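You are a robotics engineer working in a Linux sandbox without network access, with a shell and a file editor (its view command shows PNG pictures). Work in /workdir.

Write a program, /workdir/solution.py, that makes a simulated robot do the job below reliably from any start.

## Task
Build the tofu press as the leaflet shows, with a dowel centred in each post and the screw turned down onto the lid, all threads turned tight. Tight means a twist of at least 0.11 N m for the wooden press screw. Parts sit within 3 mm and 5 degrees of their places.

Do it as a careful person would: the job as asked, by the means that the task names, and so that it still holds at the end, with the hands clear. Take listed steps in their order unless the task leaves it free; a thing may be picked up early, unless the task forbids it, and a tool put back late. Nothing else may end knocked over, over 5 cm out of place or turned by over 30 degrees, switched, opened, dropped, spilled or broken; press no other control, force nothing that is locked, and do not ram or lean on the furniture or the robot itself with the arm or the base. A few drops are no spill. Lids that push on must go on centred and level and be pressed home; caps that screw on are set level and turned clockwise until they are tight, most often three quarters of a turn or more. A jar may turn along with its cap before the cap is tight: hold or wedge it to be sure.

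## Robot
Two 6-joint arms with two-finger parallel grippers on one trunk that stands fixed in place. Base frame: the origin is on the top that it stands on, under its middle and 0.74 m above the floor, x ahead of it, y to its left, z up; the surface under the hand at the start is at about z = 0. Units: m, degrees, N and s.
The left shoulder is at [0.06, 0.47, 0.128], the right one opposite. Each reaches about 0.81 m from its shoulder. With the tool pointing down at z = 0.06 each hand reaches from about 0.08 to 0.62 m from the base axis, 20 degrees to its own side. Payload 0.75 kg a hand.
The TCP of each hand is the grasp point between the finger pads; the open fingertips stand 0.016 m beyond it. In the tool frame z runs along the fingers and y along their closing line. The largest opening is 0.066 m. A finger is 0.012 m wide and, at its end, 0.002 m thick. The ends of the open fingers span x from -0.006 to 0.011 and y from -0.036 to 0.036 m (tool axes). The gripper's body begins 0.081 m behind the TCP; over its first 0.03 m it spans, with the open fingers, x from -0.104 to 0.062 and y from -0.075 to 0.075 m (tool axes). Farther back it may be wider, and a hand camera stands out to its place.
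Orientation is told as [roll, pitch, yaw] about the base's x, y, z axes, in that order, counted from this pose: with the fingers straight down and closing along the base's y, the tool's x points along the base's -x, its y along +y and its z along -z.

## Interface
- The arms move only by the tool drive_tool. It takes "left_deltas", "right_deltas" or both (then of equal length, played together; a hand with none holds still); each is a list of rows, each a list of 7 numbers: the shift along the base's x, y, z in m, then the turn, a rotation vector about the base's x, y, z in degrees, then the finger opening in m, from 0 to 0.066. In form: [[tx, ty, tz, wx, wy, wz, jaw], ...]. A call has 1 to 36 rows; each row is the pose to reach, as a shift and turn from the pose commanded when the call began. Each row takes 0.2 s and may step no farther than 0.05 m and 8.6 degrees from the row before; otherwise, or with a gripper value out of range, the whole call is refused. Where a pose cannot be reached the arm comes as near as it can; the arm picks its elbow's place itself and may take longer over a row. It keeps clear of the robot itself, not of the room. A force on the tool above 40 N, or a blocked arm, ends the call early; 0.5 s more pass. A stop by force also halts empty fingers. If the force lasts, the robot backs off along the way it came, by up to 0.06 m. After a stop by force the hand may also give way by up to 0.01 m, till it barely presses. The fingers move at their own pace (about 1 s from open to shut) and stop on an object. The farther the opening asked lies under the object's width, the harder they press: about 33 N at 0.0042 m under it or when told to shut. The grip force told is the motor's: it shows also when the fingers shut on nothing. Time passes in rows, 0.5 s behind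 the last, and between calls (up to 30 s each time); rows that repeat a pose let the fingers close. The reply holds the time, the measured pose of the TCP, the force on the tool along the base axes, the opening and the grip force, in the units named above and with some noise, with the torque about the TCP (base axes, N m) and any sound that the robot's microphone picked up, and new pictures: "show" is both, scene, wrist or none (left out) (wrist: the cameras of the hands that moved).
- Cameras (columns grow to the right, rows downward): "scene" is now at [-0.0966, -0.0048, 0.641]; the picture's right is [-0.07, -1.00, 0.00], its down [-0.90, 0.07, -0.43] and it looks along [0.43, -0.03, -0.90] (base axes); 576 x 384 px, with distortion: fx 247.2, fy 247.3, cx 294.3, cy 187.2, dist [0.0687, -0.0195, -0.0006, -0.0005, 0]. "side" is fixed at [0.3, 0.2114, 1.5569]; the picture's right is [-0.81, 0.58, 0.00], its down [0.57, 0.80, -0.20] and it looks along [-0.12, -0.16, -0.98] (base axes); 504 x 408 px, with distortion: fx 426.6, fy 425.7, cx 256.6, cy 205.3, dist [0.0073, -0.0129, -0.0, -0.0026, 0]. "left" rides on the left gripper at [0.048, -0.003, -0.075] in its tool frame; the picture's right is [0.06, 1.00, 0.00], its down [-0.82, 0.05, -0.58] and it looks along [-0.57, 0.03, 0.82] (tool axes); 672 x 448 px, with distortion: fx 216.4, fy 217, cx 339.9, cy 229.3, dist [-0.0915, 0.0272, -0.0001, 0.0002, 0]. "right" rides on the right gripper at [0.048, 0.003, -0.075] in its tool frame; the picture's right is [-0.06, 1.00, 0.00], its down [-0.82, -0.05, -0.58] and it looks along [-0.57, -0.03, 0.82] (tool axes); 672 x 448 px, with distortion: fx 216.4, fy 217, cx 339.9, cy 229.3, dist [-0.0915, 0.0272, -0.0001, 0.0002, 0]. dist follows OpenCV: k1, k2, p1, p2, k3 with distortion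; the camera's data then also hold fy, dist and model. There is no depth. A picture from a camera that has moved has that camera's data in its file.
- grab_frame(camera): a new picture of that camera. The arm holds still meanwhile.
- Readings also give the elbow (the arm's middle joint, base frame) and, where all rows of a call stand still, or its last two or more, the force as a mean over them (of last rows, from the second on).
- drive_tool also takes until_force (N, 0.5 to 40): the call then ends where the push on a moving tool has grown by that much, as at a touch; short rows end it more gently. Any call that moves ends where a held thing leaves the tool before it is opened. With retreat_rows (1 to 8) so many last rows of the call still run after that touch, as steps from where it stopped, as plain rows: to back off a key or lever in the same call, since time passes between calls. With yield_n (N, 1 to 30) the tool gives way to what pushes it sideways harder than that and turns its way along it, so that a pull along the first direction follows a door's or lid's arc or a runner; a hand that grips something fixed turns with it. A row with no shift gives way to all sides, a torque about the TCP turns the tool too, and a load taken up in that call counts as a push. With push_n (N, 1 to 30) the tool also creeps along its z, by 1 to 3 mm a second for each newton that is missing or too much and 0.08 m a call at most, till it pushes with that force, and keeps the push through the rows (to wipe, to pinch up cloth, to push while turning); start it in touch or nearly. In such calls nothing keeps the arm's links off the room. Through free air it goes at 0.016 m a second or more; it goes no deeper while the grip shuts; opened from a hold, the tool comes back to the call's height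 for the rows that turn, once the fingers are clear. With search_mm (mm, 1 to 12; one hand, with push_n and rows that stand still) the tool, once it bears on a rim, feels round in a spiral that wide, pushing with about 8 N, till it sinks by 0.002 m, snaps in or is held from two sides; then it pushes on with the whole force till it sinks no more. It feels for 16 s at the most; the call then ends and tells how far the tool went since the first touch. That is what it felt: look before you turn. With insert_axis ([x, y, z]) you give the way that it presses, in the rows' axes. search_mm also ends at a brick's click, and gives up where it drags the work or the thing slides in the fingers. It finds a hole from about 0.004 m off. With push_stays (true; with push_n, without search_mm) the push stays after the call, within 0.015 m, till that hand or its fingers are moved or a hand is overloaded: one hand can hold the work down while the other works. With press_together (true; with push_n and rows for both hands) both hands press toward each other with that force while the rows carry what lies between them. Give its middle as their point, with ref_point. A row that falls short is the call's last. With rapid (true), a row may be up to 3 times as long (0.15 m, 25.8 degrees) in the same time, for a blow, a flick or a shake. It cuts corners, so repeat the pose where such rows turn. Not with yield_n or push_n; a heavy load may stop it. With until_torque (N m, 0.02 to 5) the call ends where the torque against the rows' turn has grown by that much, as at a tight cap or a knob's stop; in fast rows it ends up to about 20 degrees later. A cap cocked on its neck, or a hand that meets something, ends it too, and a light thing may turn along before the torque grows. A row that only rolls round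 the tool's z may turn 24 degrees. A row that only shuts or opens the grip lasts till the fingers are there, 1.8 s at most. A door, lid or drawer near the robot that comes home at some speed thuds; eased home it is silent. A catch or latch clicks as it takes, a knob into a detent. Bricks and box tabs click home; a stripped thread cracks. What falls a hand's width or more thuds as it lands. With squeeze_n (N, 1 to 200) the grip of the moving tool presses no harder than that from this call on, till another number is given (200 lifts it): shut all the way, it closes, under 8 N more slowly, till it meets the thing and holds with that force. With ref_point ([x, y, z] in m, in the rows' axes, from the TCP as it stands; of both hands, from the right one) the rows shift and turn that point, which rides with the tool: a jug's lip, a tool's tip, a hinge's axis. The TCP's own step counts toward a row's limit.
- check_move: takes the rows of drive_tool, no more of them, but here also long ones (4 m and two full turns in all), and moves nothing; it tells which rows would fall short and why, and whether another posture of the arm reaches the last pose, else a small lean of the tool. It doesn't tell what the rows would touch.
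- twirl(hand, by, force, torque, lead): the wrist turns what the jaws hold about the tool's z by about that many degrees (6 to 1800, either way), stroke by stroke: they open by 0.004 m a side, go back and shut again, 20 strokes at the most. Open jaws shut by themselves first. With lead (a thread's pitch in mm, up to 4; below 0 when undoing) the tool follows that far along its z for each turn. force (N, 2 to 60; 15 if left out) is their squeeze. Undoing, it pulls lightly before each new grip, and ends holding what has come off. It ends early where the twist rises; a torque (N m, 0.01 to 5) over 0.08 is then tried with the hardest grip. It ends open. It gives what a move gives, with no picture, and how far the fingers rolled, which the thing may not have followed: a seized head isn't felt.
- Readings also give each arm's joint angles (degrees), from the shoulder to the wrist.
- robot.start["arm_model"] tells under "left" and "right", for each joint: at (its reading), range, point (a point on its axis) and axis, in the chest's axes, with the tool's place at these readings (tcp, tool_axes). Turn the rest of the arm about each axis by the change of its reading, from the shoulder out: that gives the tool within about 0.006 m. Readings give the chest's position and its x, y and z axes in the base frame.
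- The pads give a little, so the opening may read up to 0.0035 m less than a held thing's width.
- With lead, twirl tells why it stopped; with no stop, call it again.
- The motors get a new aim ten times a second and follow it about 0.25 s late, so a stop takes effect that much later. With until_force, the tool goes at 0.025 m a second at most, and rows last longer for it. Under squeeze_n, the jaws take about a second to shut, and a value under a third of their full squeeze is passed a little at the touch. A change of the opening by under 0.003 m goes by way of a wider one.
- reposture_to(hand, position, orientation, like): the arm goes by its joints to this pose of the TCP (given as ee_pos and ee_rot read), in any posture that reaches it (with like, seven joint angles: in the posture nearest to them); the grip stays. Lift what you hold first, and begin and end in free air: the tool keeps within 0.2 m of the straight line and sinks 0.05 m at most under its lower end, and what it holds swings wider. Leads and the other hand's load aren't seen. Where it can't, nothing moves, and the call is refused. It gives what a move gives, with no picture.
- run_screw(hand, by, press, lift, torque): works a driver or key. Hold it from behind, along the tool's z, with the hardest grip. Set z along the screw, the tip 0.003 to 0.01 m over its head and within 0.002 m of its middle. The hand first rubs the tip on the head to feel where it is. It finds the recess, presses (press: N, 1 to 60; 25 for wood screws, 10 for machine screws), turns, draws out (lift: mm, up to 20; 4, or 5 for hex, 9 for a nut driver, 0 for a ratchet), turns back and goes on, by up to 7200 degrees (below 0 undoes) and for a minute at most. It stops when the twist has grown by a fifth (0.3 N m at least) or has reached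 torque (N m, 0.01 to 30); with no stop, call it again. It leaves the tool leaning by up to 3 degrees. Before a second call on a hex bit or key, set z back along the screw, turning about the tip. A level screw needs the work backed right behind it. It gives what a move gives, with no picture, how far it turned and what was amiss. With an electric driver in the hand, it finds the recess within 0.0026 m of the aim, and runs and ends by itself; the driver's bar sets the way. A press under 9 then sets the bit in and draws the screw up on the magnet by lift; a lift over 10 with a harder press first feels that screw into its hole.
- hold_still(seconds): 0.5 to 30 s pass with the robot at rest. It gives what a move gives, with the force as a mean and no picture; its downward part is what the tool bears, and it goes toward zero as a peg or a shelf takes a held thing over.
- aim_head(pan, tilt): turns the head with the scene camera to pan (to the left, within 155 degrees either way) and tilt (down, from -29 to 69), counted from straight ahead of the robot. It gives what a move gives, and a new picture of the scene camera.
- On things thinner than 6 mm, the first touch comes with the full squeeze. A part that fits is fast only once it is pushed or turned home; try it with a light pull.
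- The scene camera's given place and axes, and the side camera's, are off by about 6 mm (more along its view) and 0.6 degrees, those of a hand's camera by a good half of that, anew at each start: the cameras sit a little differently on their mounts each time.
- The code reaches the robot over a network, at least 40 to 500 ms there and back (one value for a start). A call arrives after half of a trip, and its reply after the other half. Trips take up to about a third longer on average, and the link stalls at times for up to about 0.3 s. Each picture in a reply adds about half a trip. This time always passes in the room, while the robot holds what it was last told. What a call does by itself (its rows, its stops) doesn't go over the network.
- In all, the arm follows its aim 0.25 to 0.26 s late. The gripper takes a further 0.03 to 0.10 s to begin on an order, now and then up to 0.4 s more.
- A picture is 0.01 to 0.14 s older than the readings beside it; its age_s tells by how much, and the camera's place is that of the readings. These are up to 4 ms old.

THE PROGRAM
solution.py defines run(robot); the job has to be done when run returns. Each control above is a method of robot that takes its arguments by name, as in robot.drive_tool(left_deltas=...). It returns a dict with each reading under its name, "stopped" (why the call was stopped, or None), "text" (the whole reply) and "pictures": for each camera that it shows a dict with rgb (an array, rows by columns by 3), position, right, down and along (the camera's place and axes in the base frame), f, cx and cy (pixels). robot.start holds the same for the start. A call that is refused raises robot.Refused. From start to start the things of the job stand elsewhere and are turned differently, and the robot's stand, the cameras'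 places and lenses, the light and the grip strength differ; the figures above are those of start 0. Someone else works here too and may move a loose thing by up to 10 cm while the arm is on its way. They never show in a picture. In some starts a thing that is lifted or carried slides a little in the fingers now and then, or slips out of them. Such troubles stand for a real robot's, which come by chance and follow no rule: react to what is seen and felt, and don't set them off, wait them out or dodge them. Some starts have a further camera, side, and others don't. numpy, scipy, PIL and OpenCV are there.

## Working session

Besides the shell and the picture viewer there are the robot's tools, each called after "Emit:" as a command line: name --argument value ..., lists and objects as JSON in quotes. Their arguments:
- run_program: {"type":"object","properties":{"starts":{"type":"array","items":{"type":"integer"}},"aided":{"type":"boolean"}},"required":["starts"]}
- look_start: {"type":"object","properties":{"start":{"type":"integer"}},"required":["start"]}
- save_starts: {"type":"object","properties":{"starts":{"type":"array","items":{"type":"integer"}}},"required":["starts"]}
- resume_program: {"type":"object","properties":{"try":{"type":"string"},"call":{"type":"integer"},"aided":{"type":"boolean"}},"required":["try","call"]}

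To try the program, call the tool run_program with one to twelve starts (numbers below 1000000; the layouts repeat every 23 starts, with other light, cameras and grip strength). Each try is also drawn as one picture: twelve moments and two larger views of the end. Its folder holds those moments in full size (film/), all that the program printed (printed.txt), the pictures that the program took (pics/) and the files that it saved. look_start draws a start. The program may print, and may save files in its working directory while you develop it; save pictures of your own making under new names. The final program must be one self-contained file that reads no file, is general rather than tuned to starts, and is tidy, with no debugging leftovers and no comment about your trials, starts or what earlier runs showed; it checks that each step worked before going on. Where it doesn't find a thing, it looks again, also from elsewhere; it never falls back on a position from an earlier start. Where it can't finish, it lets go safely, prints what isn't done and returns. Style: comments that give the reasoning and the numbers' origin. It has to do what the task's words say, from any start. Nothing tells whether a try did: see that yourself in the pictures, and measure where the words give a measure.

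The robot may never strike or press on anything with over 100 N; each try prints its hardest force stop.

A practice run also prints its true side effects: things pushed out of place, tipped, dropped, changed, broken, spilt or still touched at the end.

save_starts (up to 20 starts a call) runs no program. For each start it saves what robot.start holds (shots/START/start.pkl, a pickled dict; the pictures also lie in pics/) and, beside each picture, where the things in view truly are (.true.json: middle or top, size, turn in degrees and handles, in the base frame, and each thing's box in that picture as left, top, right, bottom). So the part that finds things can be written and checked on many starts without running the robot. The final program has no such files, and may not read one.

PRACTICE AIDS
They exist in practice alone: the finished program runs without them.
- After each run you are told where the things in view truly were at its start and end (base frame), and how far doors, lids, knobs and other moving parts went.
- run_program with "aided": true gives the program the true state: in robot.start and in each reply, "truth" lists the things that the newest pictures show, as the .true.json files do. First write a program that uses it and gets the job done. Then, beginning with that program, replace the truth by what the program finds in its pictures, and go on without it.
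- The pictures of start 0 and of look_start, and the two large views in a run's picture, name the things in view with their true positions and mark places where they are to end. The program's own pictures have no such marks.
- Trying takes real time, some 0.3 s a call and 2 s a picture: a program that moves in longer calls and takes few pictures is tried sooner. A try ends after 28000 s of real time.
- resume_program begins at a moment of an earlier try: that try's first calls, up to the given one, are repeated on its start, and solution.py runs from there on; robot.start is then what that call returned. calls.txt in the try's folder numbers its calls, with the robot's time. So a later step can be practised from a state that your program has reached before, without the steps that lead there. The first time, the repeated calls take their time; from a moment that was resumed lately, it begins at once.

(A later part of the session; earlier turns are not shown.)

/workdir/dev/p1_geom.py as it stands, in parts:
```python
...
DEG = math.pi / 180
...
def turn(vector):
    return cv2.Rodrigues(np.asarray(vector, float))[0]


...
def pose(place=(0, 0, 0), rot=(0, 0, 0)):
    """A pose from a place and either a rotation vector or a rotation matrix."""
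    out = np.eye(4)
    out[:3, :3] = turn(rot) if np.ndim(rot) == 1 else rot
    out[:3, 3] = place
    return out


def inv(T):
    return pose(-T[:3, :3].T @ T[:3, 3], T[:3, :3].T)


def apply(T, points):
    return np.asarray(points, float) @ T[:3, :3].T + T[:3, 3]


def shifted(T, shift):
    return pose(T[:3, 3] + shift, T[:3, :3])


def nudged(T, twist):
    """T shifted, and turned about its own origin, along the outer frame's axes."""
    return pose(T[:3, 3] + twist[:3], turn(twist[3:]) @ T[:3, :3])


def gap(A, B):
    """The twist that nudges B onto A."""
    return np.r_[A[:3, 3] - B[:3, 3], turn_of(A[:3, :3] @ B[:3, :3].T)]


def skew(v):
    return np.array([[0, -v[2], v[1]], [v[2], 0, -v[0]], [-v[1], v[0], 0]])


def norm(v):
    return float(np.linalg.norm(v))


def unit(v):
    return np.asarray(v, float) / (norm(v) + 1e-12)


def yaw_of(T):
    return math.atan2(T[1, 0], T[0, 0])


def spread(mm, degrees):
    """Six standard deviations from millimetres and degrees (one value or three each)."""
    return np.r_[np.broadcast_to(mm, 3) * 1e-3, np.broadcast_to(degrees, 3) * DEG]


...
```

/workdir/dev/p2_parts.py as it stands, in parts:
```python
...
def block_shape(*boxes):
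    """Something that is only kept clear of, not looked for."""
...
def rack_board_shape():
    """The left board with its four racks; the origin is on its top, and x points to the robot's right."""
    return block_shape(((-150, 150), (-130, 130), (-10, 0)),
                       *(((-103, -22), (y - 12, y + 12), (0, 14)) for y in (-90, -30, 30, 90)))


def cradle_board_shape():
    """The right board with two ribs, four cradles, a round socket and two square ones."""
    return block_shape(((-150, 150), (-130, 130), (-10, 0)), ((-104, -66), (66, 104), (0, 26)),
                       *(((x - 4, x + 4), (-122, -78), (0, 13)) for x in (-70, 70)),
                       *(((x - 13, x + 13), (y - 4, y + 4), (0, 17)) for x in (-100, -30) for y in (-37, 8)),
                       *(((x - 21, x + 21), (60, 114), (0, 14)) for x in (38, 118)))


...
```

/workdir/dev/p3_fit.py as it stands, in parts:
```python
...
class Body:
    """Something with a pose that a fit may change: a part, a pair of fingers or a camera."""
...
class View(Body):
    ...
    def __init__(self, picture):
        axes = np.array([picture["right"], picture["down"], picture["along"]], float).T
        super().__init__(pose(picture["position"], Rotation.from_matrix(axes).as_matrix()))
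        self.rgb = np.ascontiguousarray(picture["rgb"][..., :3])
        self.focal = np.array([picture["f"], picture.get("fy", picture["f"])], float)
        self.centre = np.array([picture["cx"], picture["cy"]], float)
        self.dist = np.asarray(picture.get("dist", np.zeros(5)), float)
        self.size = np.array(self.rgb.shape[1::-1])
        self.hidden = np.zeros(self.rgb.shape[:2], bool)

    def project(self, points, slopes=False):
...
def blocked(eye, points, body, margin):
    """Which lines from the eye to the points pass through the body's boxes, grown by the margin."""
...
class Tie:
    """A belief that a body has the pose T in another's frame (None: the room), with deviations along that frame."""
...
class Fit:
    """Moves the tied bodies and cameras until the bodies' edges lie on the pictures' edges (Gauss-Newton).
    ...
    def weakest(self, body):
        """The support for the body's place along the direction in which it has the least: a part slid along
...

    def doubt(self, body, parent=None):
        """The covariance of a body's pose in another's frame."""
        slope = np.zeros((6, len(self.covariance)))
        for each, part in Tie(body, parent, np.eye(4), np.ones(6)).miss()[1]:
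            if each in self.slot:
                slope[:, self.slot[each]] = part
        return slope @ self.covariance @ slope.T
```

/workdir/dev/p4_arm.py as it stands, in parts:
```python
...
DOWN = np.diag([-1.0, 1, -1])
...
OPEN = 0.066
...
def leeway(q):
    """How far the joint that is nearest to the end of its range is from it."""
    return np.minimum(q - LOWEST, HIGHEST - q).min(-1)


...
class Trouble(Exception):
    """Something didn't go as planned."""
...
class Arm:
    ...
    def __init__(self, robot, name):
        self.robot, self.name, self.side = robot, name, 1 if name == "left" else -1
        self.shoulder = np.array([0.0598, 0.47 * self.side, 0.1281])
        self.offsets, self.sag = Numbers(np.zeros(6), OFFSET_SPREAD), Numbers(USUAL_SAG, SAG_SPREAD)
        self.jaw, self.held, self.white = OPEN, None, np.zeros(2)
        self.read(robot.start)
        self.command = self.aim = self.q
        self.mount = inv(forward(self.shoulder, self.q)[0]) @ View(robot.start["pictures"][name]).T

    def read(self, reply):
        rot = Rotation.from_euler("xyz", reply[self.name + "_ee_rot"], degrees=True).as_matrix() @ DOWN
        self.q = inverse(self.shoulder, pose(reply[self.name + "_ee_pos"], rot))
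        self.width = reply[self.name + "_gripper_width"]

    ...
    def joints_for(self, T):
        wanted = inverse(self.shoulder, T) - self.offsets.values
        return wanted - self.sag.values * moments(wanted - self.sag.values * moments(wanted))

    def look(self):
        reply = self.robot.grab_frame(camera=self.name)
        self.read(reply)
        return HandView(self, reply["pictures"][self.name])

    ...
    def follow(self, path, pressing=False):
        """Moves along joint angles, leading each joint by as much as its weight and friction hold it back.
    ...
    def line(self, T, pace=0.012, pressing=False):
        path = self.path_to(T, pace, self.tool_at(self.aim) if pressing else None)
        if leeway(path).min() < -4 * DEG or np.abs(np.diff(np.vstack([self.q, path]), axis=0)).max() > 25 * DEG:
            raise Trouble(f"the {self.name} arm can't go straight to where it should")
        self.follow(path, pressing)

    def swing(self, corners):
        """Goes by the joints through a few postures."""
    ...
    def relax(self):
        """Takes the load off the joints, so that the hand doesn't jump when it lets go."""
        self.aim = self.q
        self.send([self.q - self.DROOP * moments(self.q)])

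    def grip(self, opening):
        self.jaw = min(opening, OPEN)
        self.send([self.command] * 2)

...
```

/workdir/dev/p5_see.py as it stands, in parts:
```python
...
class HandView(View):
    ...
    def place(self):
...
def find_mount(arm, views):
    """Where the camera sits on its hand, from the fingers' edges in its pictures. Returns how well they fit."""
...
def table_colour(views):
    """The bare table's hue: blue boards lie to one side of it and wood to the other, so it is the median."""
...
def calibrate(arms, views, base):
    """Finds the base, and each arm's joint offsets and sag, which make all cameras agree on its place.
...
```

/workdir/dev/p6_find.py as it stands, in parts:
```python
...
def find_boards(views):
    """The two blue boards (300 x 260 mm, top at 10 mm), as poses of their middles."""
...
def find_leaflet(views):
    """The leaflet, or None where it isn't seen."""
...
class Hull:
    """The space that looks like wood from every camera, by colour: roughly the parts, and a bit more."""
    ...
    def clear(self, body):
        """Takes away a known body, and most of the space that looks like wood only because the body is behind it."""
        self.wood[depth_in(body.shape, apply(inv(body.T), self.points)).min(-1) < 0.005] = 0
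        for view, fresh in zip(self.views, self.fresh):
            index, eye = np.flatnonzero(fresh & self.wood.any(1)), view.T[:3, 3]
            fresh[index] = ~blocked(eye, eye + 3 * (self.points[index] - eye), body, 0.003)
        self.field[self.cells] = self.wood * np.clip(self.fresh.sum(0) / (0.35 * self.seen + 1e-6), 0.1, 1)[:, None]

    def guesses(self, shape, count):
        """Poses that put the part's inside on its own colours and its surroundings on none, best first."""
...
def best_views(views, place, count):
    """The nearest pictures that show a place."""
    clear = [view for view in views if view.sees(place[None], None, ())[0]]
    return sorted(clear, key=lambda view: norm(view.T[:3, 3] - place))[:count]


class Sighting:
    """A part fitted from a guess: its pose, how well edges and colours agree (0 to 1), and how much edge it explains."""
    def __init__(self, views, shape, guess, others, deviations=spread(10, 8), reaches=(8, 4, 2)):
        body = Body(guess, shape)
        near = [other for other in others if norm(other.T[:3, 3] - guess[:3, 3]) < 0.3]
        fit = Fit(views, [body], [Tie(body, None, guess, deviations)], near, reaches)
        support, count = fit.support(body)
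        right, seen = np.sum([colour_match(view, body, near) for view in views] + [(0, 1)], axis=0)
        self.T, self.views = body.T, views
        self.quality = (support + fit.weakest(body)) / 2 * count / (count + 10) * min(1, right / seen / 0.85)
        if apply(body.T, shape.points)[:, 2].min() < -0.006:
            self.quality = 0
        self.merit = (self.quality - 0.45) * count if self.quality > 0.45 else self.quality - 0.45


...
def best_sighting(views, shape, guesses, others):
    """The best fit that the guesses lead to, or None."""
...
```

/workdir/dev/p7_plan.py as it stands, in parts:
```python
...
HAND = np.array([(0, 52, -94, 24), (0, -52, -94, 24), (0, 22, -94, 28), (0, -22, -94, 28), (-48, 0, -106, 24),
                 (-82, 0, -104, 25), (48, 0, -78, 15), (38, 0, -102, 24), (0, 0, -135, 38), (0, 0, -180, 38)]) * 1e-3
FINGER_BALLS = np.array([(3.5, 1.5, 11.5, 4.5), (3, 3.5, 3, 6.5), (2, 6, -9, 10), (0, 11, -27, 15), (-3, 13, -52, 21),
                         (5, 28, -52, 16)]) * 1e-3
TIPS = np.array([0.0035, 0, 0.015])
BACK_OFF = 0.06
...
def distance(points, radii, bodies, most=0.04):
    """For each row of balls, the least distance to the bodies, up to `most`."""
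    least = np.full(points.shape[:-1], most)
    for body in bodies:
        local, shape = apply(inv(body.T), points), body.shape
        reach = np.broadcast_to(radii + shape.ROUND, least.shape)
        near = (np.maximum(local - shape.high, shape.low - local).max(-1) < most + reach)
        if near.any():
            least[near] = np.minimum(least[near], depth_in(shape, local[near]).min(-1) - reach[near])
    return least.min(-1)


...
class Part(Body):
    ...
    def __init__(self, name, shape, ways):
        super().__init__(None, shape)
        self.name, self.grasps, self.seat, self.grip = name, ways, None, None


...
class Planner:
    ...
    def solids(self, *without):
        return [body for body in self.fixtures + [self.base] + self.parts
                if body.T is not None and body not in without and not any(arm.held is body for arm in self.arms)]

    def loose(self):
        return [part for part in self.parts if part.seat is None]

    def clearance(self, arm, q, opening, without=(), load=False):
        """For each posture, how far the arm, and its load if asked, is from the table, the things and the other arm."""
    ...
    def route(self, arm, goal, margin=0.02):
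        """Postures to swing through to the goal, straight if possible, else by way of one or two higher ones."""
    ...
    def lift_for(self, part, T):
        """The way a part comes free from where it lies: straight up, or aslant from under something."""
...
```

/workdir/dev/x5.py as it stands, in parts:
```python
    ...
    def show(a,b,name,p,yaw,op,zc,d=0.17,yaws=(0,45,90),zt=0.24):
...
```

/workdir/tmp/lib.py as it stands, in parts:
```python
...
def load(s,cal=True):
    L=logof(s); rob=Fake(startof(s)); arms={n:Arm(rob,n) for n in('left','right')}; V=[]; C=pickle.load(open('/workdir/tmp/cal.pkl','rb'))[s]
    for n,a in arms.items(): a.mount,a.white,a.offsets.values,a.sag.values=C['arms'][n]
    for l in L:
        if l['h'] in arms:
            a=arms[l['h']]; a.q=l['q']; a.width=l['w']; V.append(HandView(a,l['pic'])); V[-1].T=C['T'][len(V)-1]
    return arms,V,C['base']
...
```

View /workdir/start0/pics/000_scene.png

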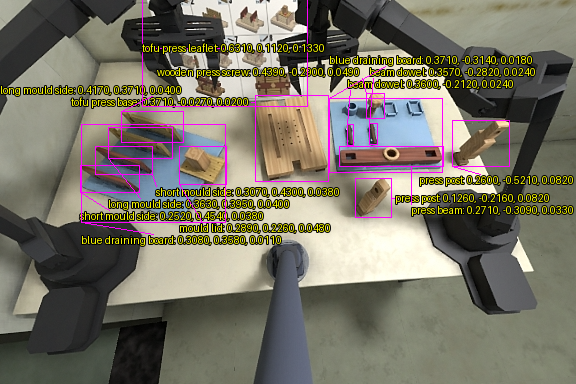

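```bash
cd /workdir; ls runs; ls runs/004_start0 runs/008*; cat tmp/mont.py tmp/sv.py; python3 -c "
import json
d=json.load(open('shots/0/pics/000_scene.true.json'))
print(d.keys())
for t in d['things']: print(t)
" | cut -c1-260
```

```text
003_start0
004_start0
005_start0
005_start11
005_start6
006_start0
007_start10
007_start16
007_start19
008_start0
009_start0
010_start0
011_start0
012_start0
013_start1
013_start10
013_start11
013_start2
013_start3
013_start4
013_start5
013_start6
013_start7
013_start8
013_start9
014_start12
014_start13
014_start14
014_start15
014_start16
014_start17
014_start18
014_start19
014_start20
014_start21
014_start22
runs/004_start0:
calls.txt
film
film.png
pics
printed.txt
solution.py

runs/008_start0:
calls.txt
film
film.png
log.pkl
pics
printed.txt
solution.py
import cv2, numpy as np, sys
def mont(files, cols, out, scale=1.0, labels=None):
    ims=[cv2.imread(f) if isinstance(f,str) else f for f in files]
    ims=[cv2.resize(i,None,fx=scale,fy=scale,interpolation=cv2.INTER_CUBIC if scale>1 else cv2.INTER_AREA) for i in ims]
    h=max(i.shape[0] for i in ims); w=max(i.shape[1] for i in ims)
    rows=(len(ims)+cols-1)//cols
    M=np.zeros((rows*h,cols*w,3),np.uint8)
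    for k,i in enumerate(ims):
        if labels: cv2.putText(i,str(labels[k]),(5,18),0,0.6,(0,255,255),2)
        M[k//cols*h:k//cols*h+i.shape[0],k%cols*w:k%cols*w+i.shape[1]]=i
    cv2.imwrite(out,M)
def pack(ims,W=1500):
    rows=[];cur=[];w=0
    for i in ims:
        if w+i.shape[1]>W and cur: rows.append(cur);cur=[];w=0
        cur.append(i);w+=i.shape[1]
    rows.append(cur); H=sum(max(i.shape[0] for i in r) for r in rows); M=np.zeros((H,max(sum(i.shape[1] for i in r) for r in rows),3),np.uint8); y=0
    for r in rows:
        x=0
        for i in r: M[y:y+i.shape[0],x:x+i.shape[1]]=i; x+=i.shape[1]
        y+=max(i.shape[0] for i in r)
    return M
import glob,pickle,json,re
def logof(s):
    f=glob.glob(f'/workdir/runs/0{"09" if s==0 else "13" if s<12 else "14"}_start{s}/log.pkl')[0]
    return pickle.load(open(f,'rb'))
def startof(s): return pickle.load(open(f'/workdir/shots/{s}/start.pkl','rb'))
dict_keys(['time_s', 'things'])
{'name': 'tofu press base', 'centre': [0.371, -0.027, 0.02], 'size': [0.26, 0.17, 0.04], 'yaw': 7.0, 'tilt': 0, 'foot_top_z': [0.0, 0.04], 'box': [255, 95, 328, 181]}
{'name': 'long mould side', 'centre': [0.417, 0.371, 0.04], 'size': [0.16, 0.01, 0.06], 'yaw': -114.0, 'tilt': 0, 'foot_top_z': [0.01, 0.07], 'box': [121, 111, 183, 142]}
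{'name': 'short mould side', 'centre': [0.307, 0.43, 0.038], 'size': [0.13, 0.01, 0.055], 'yaw': -114.0, 'tilt': 0, 'foot_top_z': [0.01, 0.065], 'box': [95, 146, 152, 174]}
{'name': 'press post', 'centre': [0.26, -0.521, 0.082], 'size': [0.026, 0.04, 0.164], 'yaw': 94.0, 'tilt': 0, 'foot_top_z': [0.0, 0.164], 'box': [452, 120, 509, 166]}
{'name': 'beam dowel', 'centre': [0.36, -0.212, 0.024], 'size': [0.012, 0.074, 0.012], 'yaw': -92.0, 'tilt': 10, 'foot_top_z': [0.017, 0.031], 'box': [347, 124, 353, 145]}
{'name': 'long mould side', 'centre': [0.363, 0.395, 0.04], 'size': [0.16, 0.01, 0.06], 'yaw': -114.0, 'tilt': 0, 'foot_top_z': [0.01, 0.07], 'box': [108, 127, 172, 158]}
{'name': 'short mould side', 'centre': [0.252, 0.454, 0.038], 'size': [0.13, 0.01, 0.055], 'yaw': -114.0, 'tilt': 0, 'foot_top_z': [0.01, 0.065], 'box': [80, 165, 139, 192]}
{'name': 'press post', 'centre': [0.126, -0.216, 0.082], 'size': [0.026, 0.04, 0.164], 'yaw': 21.0, 'tilt': 0, 'foot_top_z': [0.0, 0.164], 'box': [355, 178, 391, 217]}
{'name': 'beam dowel', 'centre': [0.357, -0.282, 0.024], 'size': [0.012, 0.074, 0.012], 'yaw': -92.0, 'tilt': 10, 'foot_top_z': [0.017, 0.031], 'box': [369, 123, 377, 144]}
{'name': 'mould lid', 'centre': [0.289, 0.226, 0.048], 'size': [0.107, 0.077, 0.075], 'yaw': -116.0, 'tilt': 0, 'foot_top_z': [0.01, 0.085], 'box': [179, 146, 226, 184]}
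{'name': 'press beam', 'centre': [0.271, -0.309, 0.033], 'size': [0.28, 0.044, 0.03], 'yaw': -92.0, 'tilt': 0, 'foot_top_z': [0.018, 0.048], 'box': [339, 146, 443, 166]}
{'name': 'wooden press screw', 'centre': [0.439, -0.29, 0.049], 'size': [0.044, 0.044, 0.078], 'yaw': 90.0, 'tilt': 0, 'foot_top_z': [0.01, 0.088], 'box': [366, 93, 384, 118]}
{'name': 'blue draining board', 'centre': [0.371, -0.314, 0.018], 'size': [0.3, 0.26, 0.036], 'yaw': -92.0, 'tilt': 0, 'foot_top_z': [0.0, 0.036], 'box': [329, 98, 442, 172]}
{'name': 'blue draining board', 'centre': [0.308, 0.358, 0.011], 'size': [0.3, 0.26, 0.022], 'yaw': -114.0, 'tilt': 0, 'foot_top_z': [0.0, 0.022], 'box': [81, 124, 225, 222]}
{'name': 'tofu press leaflet', 'centre': [0.631, 0.112, 0.133], 'size': [0.42, 0.193, 0.265], 'yaw': -90.0, 'tilt': 0, 'foot_top_z': [0.0, 0.265], 'box': [142, -15, 307, 106]}
```

```bash
cd /workdir; cat > dev/p8_work.py <<'EOF'


# ---------------------------------------------------------------- looking, taking and letting go

# The left hand's survey: the camera's place, the spot of the table that it looks at, and the heading of the picture's
# top in degrees. The right hand's is its mirror image. Together they show every spot of the table from several sides.
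SURVEY = [((0.30, 0.16, 0.38), (0.30, 0.02), -90), ((0.42, 0.20, 0.36), (0.30, 0.06), -150),
          ((0.30, 0.36, 0.36), (0.30, 0.08), -90), ((0.17, 0.18, 0.36), (0.30, 0.05), 0),
          ((0.20, 0.25, 0.38), (0.15, 0.22), 0), ((0.20, 0.36, 0.38), (0.20, 0.27), -90),
          ((0.27, 0.38, 0.40), (0.32, 0.33), 0), ((0.38, 0.30, 0.38), (0.52, 0.32), 0),
          ((0.44, 0.44, 0.34), (0.44, 0.36), -90), ((0.30, 0.50, 0.38), (0.32, 0.46), -90)]
# Right fits reach a quality of 0.7 to 0.9, wrong ones stay under 0.56.
FOUND, SURE = 0.57, 0.7


def gaze(arm, eye, spot, heading):
    """The tool's pose that shows a spot in the upper half of the picture, clear of the fingers."""
    sight, level = unit(np.subtract(spot, eye)), turn(heading * Z) @ X
    across = -unit(level - sight * (level @ sight))
    rot = np.c_[across, np.cross(sight, across), sight] @ turn(8 * DEG * Y)
    return pose(eye - rot @ arm.mount[:3, 3], rot)


def hand_body(arm, T):
    """A gripper as something that hides things from the other hand's camera."""
    own = np.vstack([(FINGER_BALLS + [0, arm.width / 2, 0, 0]) * [1, k, 1, 1] for k in (-1, 1)] + [HAND]) * 1e3
    return Body(T, block_shape(*([(c - 0.9 * ball[3], c + 0.9 * ball[3]) for c in ball[:3]] for ball in own)))


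def about(point, deviations):
    """The covariance of a pose whose deviations are given for a point that lies this far from its origin."""
    lever = np.eye(6)
    lever[:3, 3:] = skew(point)
    return lever @ np.diag(deviations ** 2) @ lever.T


class Worker(Planner):
    """Keeps the planner's picture of the table true, and moves parts."""

    def __init__(self, robot):
        super().__init__(robot)
        self.robot, self.calibrated = robot, False

    def other(self, arm):
        return self.arms[arm is self.arms[0]]

    def fitted(self):
        return [part for part in self.parts if part.seat is not None]

    def go(self, arm, T):
        arm.swing(self.route(arm, arm.joints_for(T)))

    def park(self, *arms):
        for arm in arms or self.arms:
            home = pose([0.33, 0.44 * arm.side, 0.32], DOWN)
            if norm(gap(arm.tool, home)[:3]) > 0.02:
                self.go(arm, home)

    def survey(self):
        """Pictures of the whole table, and from them the place of everything."""
        views = []
        self.park()
        for arm in self.arms:
            if arm.jaw < OPEN:
                arm.grip(OPEN)
            for eye, spot, heading in SURVEY:
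                mirror = np.array([1, arm.side, 1])
                jitter = self.chance.uniform(-0.02, 0.02, 3) * self.calibrated
                try:
                    self.go(arm, gaze(arm, eye * mirror + jitter, (*spot, 0.03) * mirror, heading * arm.side * DEG))
                    views.append(arm.look())
                except Trouble as trouble:
                    print("a picture is left out:", trouble)
            self.park(arm)
        if not self.calibrated:
            for arm in self.arms:
                own = [view for view in views if view.arm is arm]
                find_mount(arm, own[1::3])
                arm.white = table_colour(own)
            for view in views:
                view.place()
        before = self.base.T
        good = calibrate(self.arms, views, self.base)
        if any(sum(view.arm is arm for view in good) < 2 for arm in self.arms):
            raise Trouble("the base isn't seen by both hands")
        if before is not None and before[:3, 0] @ self.base.T[:3, 0] < 0:
            self.base.T = self.base.T @ pose(rot=math.pi * Z)
        self.calibrated = True
        self.find_all(views)

    def find_all(self, views):
        boards = [T @ pose(rot=math.pi * Z * (T[1, 0] > 0)) for T in find_boards(views)]
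        self.boards = [Body(T, rack_board_shape() if T[1, 3] > 0 else cradle_board_shape()) for T in boards]
        self.leaflet = find_leaflet(views) or self.leaflet
        self.fixtures[1:] = self.boards + [self.leaflet] * bool(self.leaflet)
        for part in self.fitted():
            part.T = self.base.T @ part.seat
        known = [self.base] + self.fixtures[3:]
        for part in sorted(self.parts, key=lambda part: part.seat is None):
            if part.T is not None:
                others = [body for body in [self.base] + self.parts if body.T is not None and body is not part]
                sighting = Sighting(best_views(views, part.T[:3, 3], 6), part.shape, part.T, others, spread(3, 2), (4, 2))
                if sighting.quality > (FOUND + 0.05 if part.seat is None else 0.4):
                    part.T = sighting.T
                    known.append(part)
                else:
                    part.T = part.seat = None
        missing = [part for part in self.parts if part.T is None]
        if missing:
            hull = Hull(views, (0, -0.64, 0.002), (0.72, 0.64, 0.2), known + self.fixtures[:1], self.leaflet)
            # Big parts first: what is left of the wood then shows the small ones.
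            for part in sorted(missing, key=lambda part: ("beam", "lid", "long", "shor", "post", "scre", "dowe").index(part.name[:4])):
                sighting = best_sighting(views, part.shape, hull.guesses(part.shape, 3), known)
                log("found", part.name, sighting and (round(sighting.quality, 2), sighting.T[:3, 3] * 1e3, sighting.T[2, :3]))  #DBG
                if sighting and sighting.quality > FOUND:
                    part.T = sighting.T
                    known.append(part)
                    hull.clear(part)
        for part in self.loose():
            part.level()

    def search(self, views, body, tie, others, starts):
        """Fits one body from its believed pose, and from others round about if that doesn't do. Returns the quality."""
        believed, best = body.T, (-1, None)
        frame = np.kron(np.eye(2), np.eye(3) if tie.parent is None else tie.parent.T[:3, :3])
        twists = self.chance.multivariate_normal(np.zeros(6), np.linalg.inv(tie.weight), starts) @ frame.T
        for k, twist in enumerate(twists):
            body.T = nudged(believed, twist * min(k / 4, 1.5))
            fit = Fit(views, [body], [tie], others, (10, 5, 2) if k else (5, 3, 2))
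            best = max(best, (fit.quality(body), body.T), key=lambda pair: pair[0])
            if best[0] > SURE + 0.08 * (k < 5):
                break
        body.T = best[1] if best[0] > FOUND - 0.1 else believed
        return best[0]

    def spot(self, arm, part):
        """Finds a loose part in a new picture, relative to the hand that is about to take it."""
        view, before = arm.look(), part.T
        tie = Tie(part, None, part.T, spread((5, 5, 2), (1.5, 1.5, 4)))
        quality = self.search([view], part, tie, self.solids(part, *self.fixtures), 24)
        log("spot", part.name, round(quality, 2), mm(gap(part.T, before))); show("spot", [view], [part])  #DBG
        if quality < FOUND - 0.1:
            part.T = None
            raise Trouble(f"the {part.name} isn't where it was")
        part.level()

    def grip_tie(self, arm):
        """The pads set a held part's place along the closing line; across it the part may slide and swivel."""
        part = arm.held
        deviations = about(TIPS - part.grip[:3, 3], spread((4, 0.5, 4), (1.5, 4, 1.2)))
        return Tie(part, Body(arm.tool), part.grip, deviations)

    def check_hold(self, arm):
        part = arm.held
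        if abs(arm.width + 0.001 - arm.grasp.width) > 0.0035:
            log("width", arm.width)  #DBG
            part.T = arm.held = None
            raise Trouble(f"the {part.name} isn't in the hand")
        part.T = arm.tool @ part.grip

    def see_grip(self, arm):
        """Finds how the part lies in the hand."""
        view, part = arm.look(), arm.held
        self.check_hold(arm)
        quality = self.search([view], part, self.grip_tie(arm), [], 16)
        log("grip", part.name, round(quality, 2), mm(gap(inv(arm.tool) @ part.T, part.grip)), arm.width); show("grip", [view], [part])  #DBG
        part.grip = inv(arm.tool) @ part.T

    def measure(self, arm, *watchers):
        """Fits the press, and the part in the hand if any, to new pictures; the poses are relative to this arm's hand."""
        views, base, held = [each.look() for each in (arm, *watchers)], self.base, arm.held
        hands = [hand_body(arm, arm.tool)]
        for view in views[1:]:
            view.screens = hands
            view.T = nudged(view.T, view.arm.bias)
        level = pose([*base.T[:2, 3], 0.02], yaw_of(base.T) * Z)
        ties = {base: Tie(base, None, level, spread((6, 6, 2), (0.6, 0.6, 3)))}
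        if held:
            self.check_hold(arm)
            ties[held] = self.grip_tie(arm)
        cameras = [Tie(view, None, view.T, spread(3, 0.6)) for view in views[1:]]
        parts = self.fitted()
        for attempt in range(2):
            for part in parts:
                part.T = base.T @ part.seat
            seats = [Tie(part, base, part.seat, spread((1.2, 1.2, 1), 1)) for part in parts]
            before = {body: body.T for body in [*ties, *views]}
            fit = Fit(views, list(ties) + parts, list(ties.values()) + seats + cameras, reaches=(6, 3, 2))
            poor = [body for body in ties if fit.quality(body) < SURE - 0.08]
            log("  fit", [(getattr(b, "name", ""), round(fit.quality(b), 2), [int(fit.support(b, v)[1]) for v in views]) for b in list(ties)], [round(fit.quality(b), 2) for b in parts], "base", mm(gap(base.T, before[base]))); show("fit", views, list(ties) + parts)  #DBG
            if not poor or attempt:
                break
            for body in poor:
                body.T = before[body]
                self.search(views, body, ties[body], [other for other in [*ties, *parts] if other is not body], 20)
        if fit.quality(base) < FOUND - 0.1:
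            base.T = before[base]
            raise Trouble("the base isn't where it was")
        for view in views[1:]:
            view.arm.bias = gap(view.T, view.arm.tool @ view.arm.mount)
        for part in parts:
            part.seat = inv(base.T) @ part.T
        if held:
            held.grip = inv(arm.tool) @ held.T
        return fit

    def watch(self, arm, T):
        """Puts the other hand where its camera shows the held part at T from another side. Returns the watchers."""
        watcher, part = self.other(arm), arm.held
        tool = T @ inv(part.grip)
        spot, own = T[:3, 3], (tool @ arm.mount)[:3, 3]
        eyes, tools = [], []
        for bearing, rise, reach, roll in itertools.product(range(0, 360, 20), (20, 35, 50), (0.17, 0.22), (0, -60, 60)):
            eyes.append(spot + reach * turn(bearing * DEG * Z) @ turn(-rise * DEG * Y) @ X)
            tools.append(gaze(watcher, eyes[-1], spot, (bearing + 180 + roll) * DEG))
        q = watcher.joints_for(np.array(tools))
        index, now = np.flatnonzero(leeway(q) > 4 * DEG), arm.q
        for posture in (now, *arm.joints_for(np.array([tool, tool @ pose(-BACK_OFF * Z)]))):
            arm.q = posture
            index = index[self.clearance(watcher, q[index], watcher.jaw) > 0.025] if len(index) else index
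        arm.q = now
        points, bodies = apply(T, part.shape.skin), [hand_body(arm, tool), self.base] + self.fitted()
        merits = []
        for k in index:
            seen = points[~np.any([blocked(eyes[k], points, body, -0.001) for body in bodies], 0)]
            apart = norm(np.cross(unit(eyes[k] - spot), unit(own - spot)))
            merits.append(apart * (1 / np.linalg.norm(seen - eyes[k], axis=1)).sum() * min(1, 0.7 + leeway(q[k])))
        for k in index[np.argsort(merits)[::-1][:4]]:
            try:
                watcher.swing(self.route(watcher, q[k]))
                watcher.bias = np.zeros(6)
                return [watcher]
            except Trouble:
                pass
        return []

    def take_hold(self, part, arm, grasp, see):
        """Goes to a part, finds it again from near by with `see`, and shuts the fingers on it."""
        arm.jaw = grasp.opening
        self.go(arm, part.T @ grasp.T @ pose(-BACK_OFF * Z))
        for _ in range(3):
            see()
            if norm((inv(part.T @ grasp.T) @ arm.tool)[:2, 3]) < 0.005:
                break
            arm.line(part.T @ grasp.T @ pose(-BACK_OFF * Z))
        arm.line(part.T @ grasp.T @ pose(-0.022 * Z))
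        see()
        arm.line(part.T @ grasp.T, 0.006)
        log("at grasp", part.name, mm(gap(inv(part.T @ grasp.T) @ arm.tool, np.eye(4))))  #DBG
        arm.grip(0)
        arm.held, arm.grasp, part.grip = part, grasp, inv(grasp.T)
        self.check_hold(arm)

    def pick(self, part, arm, grasp):
        self.take_hold(part, arm, grasp, lambda: self.spot(arm, part))
        arm.line(shifted(arm.tool, self.lift_for(part, part.T)), 0.008)
        self.see_grip(arm)

    def carry(self, arm, T):
        self.go(arm, T @ inv(arm.held.grip))
        self.check_hold(arm)

    def steer(self, arm, T, pace=0.006, pressing=False):
        arm.line(T @ inv(arm.held.grip), pace, pressing)

    def let_go(self, arm):
        part = arm.held
        arm.relax()
        arm.grip(arm.grasp.opening)
        part.T, arm.held = arm.tool @ part.grip, None
        arm.line(arm.tool @ pose(-BACK_OFF * Z), 0.008)

    def set_down(self, arm, T):
        part = arm.held
        self.carry(arm, shifted(T, 0.03 * Z))
        self.see_grip(arm)
        self.steer(arm, shifted(T, -0.003 * Z))
        self.let_go(arm)
        part.T = T
        self.spot(arm, part)

    def drag(self, arm, grasp, poses):
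        """Slides the base along poses, with the held side just eased off the table."""
        base = self.base
        self.take_hold(base, arm, grasp, lambda: self.measure(arm))
        start, tool = poses[0], arm.tool
        # What the last look changed is spread over the way, so that it still ends at its goal.
        error = gap(tool, start @ grasp.T)
        path = [shifted(nudged(T @ grasp.T, error * (1, 1, 0, 0, 0, 0) * (1 - k / len(poses)) + error * (0, 0, 1, 0, 0, 0)), 0.0015 * Z)
                for k, T in enumerate(poses)]
        try:
            arm.follow(arm.joints_for(np.array(path)))
        finally:
            base.T, arm.held = arm.tool @ base.grip, None
            arm.relax()
            arm.grip(grasp.opening)
            arm.line(arm.tool @ pose(-BACK_OFF * Z), 0.008)
        self.measure(arm)
EOF
python3 - <<'EOF'
import re
def sub(f,a,b,n=1):
    s=open(f).read(); assert s.count(a)>=1,(f,a); open(f,'w').write(s.replace(a,b) if n==0 else s.replace(a,b,n))
sub('dev/p3_fit.py',"""        self.hidden = np.zeros(self.rgb.shape[:2], bool)
""","""        self.hidden, self.screens = np.zeros(self.rgb.shape[:2], bool), []
""")
sub('dev/p3_fit.py',"""        for body in bodies:
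            index = np.flatnonzero(seen)""","""        for body in [*bodies, *self.screens]:
            index = np.flatnonzero(seen)""")
sub('dev/p3_fit.py',"""    def doubt(self, body, parent=None):""","""    def quality(self, body):
        \"\"\"From 0 to 1: how well a body's edges lie on the pictures', marked down where only few are in sight.\"\"\"
        support, count = self.support(body)
        return (support + self.weakest(body)) / 2 * count / (count + 10) if count else 0.0

    def doubt(self, body, parent=None):""")
sub('dev/p6_find.py',"""        support, count = fit.support(body)
        right, seen""","""        count = fit.support(body)[1]
        right, seen""")
sub('dev/p6_find.py',"(support + fit.weakest(body)) / 2 * count / (count + 10) * min(1","fit.quality(body) * min(1")
sub('dev/p4_arm.py',"self.jaw, self.held, self.white = OPEN, None, np.zeros(2)","self.jaw, self.held, self.grasp, self.white, self.bias = OPEN, None, None, np.zeros(2), np.zeros(6)")
sub('dev/p7_plan.py',"""        self.name, self.grasps, self.seat, self.grip = name, ways, None, None
""","""        self.name, self.grasps, self.seat, self.grip, self.place = name, ways, None, None, np.eye(4)

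    def level(self):
        \"\"\"A dowel's roll about its axis can't be seen, so its z is counted as up.\"\"\"
        if self.name == "dowel" and self.T is not None:
            axis = self.T[:3, 1]
            across = unit(np.cross(axis, Z))
            self.T = pose(self.T[:3, 3], np.c_[across, axis, np.cross(across, axis)])
""")
EOF
cat tmp/o1.txt | cut -c1-200 | tail -14
```

```text
1 leaf [ 1. -1.] 0  16.2 beam 0.78 BAD[e9 tilt 179/0 dy -0] lid 0.88 long 0.81  0.81 short 0.85  0.79 post 0.82  0.83 screw 0.91 dowel 0.87  0.86   35.7
2 leaf [1. 1.] 0  14.6 beam 0.78 lid 0.88 long 0.79  0.75 short 0.80  0.78 post 0.85  0.83 screw 0.85 dowel 0.91  0.90   38.3
3 leaf [ 1. -0.] 0  17.2 beam 0.73 lid 0.89 long 0.82  0.80 short 0.75  0.73 post 0.75  0.86 screw 0.87 dowel 0.87  0.87   51.3
4 leaf [ 1. -0.] 0  15.2 beam 0.80 lid 0.90 long 0.82  0.80 short 0.85  0.79 post 0.81  0.82 screw 0.81 dowel 0.89  0.87   36.5
5 leaf [1. 0.] 0  18.6 beam 0.84 lid 0.83 long 0.80  0.79 short 0.79  0.80 post 0.83  0.82 screw 0.85 dowel 0.91  0.90   40.1
6 leaf [ 1. -0.] 0  15.7 beam 0.72 lid 0.84 long 0.84  0.75 short 0.72  0.63 post 0.84  0.85 screw 0.89 dowel 0.90  0.85   44.5
7 leaf [1. 3.] 1  19.1 beam 0.76 lid 0.85 long 0.77  0.78 short 0.86  0.83 post 0.80  0.85 screw 0.89 dowel 0.90  0.87   46.8
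8 leaf [ 0. -2.] 0  15.6 beam 0.81 lid 0.86 long 0.77  0.74 short 0.76  0.81 post 0.78  0.83 screw 0.85 dowel 0.90  0.89   43.0
9  18.3 beam 0.82 lid 0.86 long 0.81  0.81 short 0.81  0.79 post 0.83  0.88 screw 0.89 dowel 0.90  0.90   45.1
10 leaf [ 0. -2.] 0  13.9 beam 0.75 lid 0.84 long 0.74  0.68 short 0.63 BAD[e2 tilt 4/0 dy -1]  0.60 post 0.79  0.76 screw 0.85 dowel 0.88  0.86   58.3
11 leaf [ 2. -5.] -1  19.3 beam 0.77 lid 0.88 long 0.75  0.78 short 0.84  0.73 post 0.81  0.75 screw 0.85 dowel 0.91  0.86   38.2
12 leaf [2. 1.] 0  14.0 beam 0.83 lid 0.89 long 0.78  0.72 short 0.82  0.75 post 0.78  0.77 screw 0.82 dowel 0.91  0.89   31.6
13 leaf [1. 3.] 1  13.7 beam 0.78 lid 0.86 long 0.79  0.77 short 0.78  0.63 post 0.85  0.74 screw 0.84 dowel 0.89  0.86   36.4
14  15.3 beam 0.81 lid 0.88 long 0.70  0.80 short 0.72  0.70 post 0.86  0.82 screw 0.88 dowel 0.88  0.87   38.3
```

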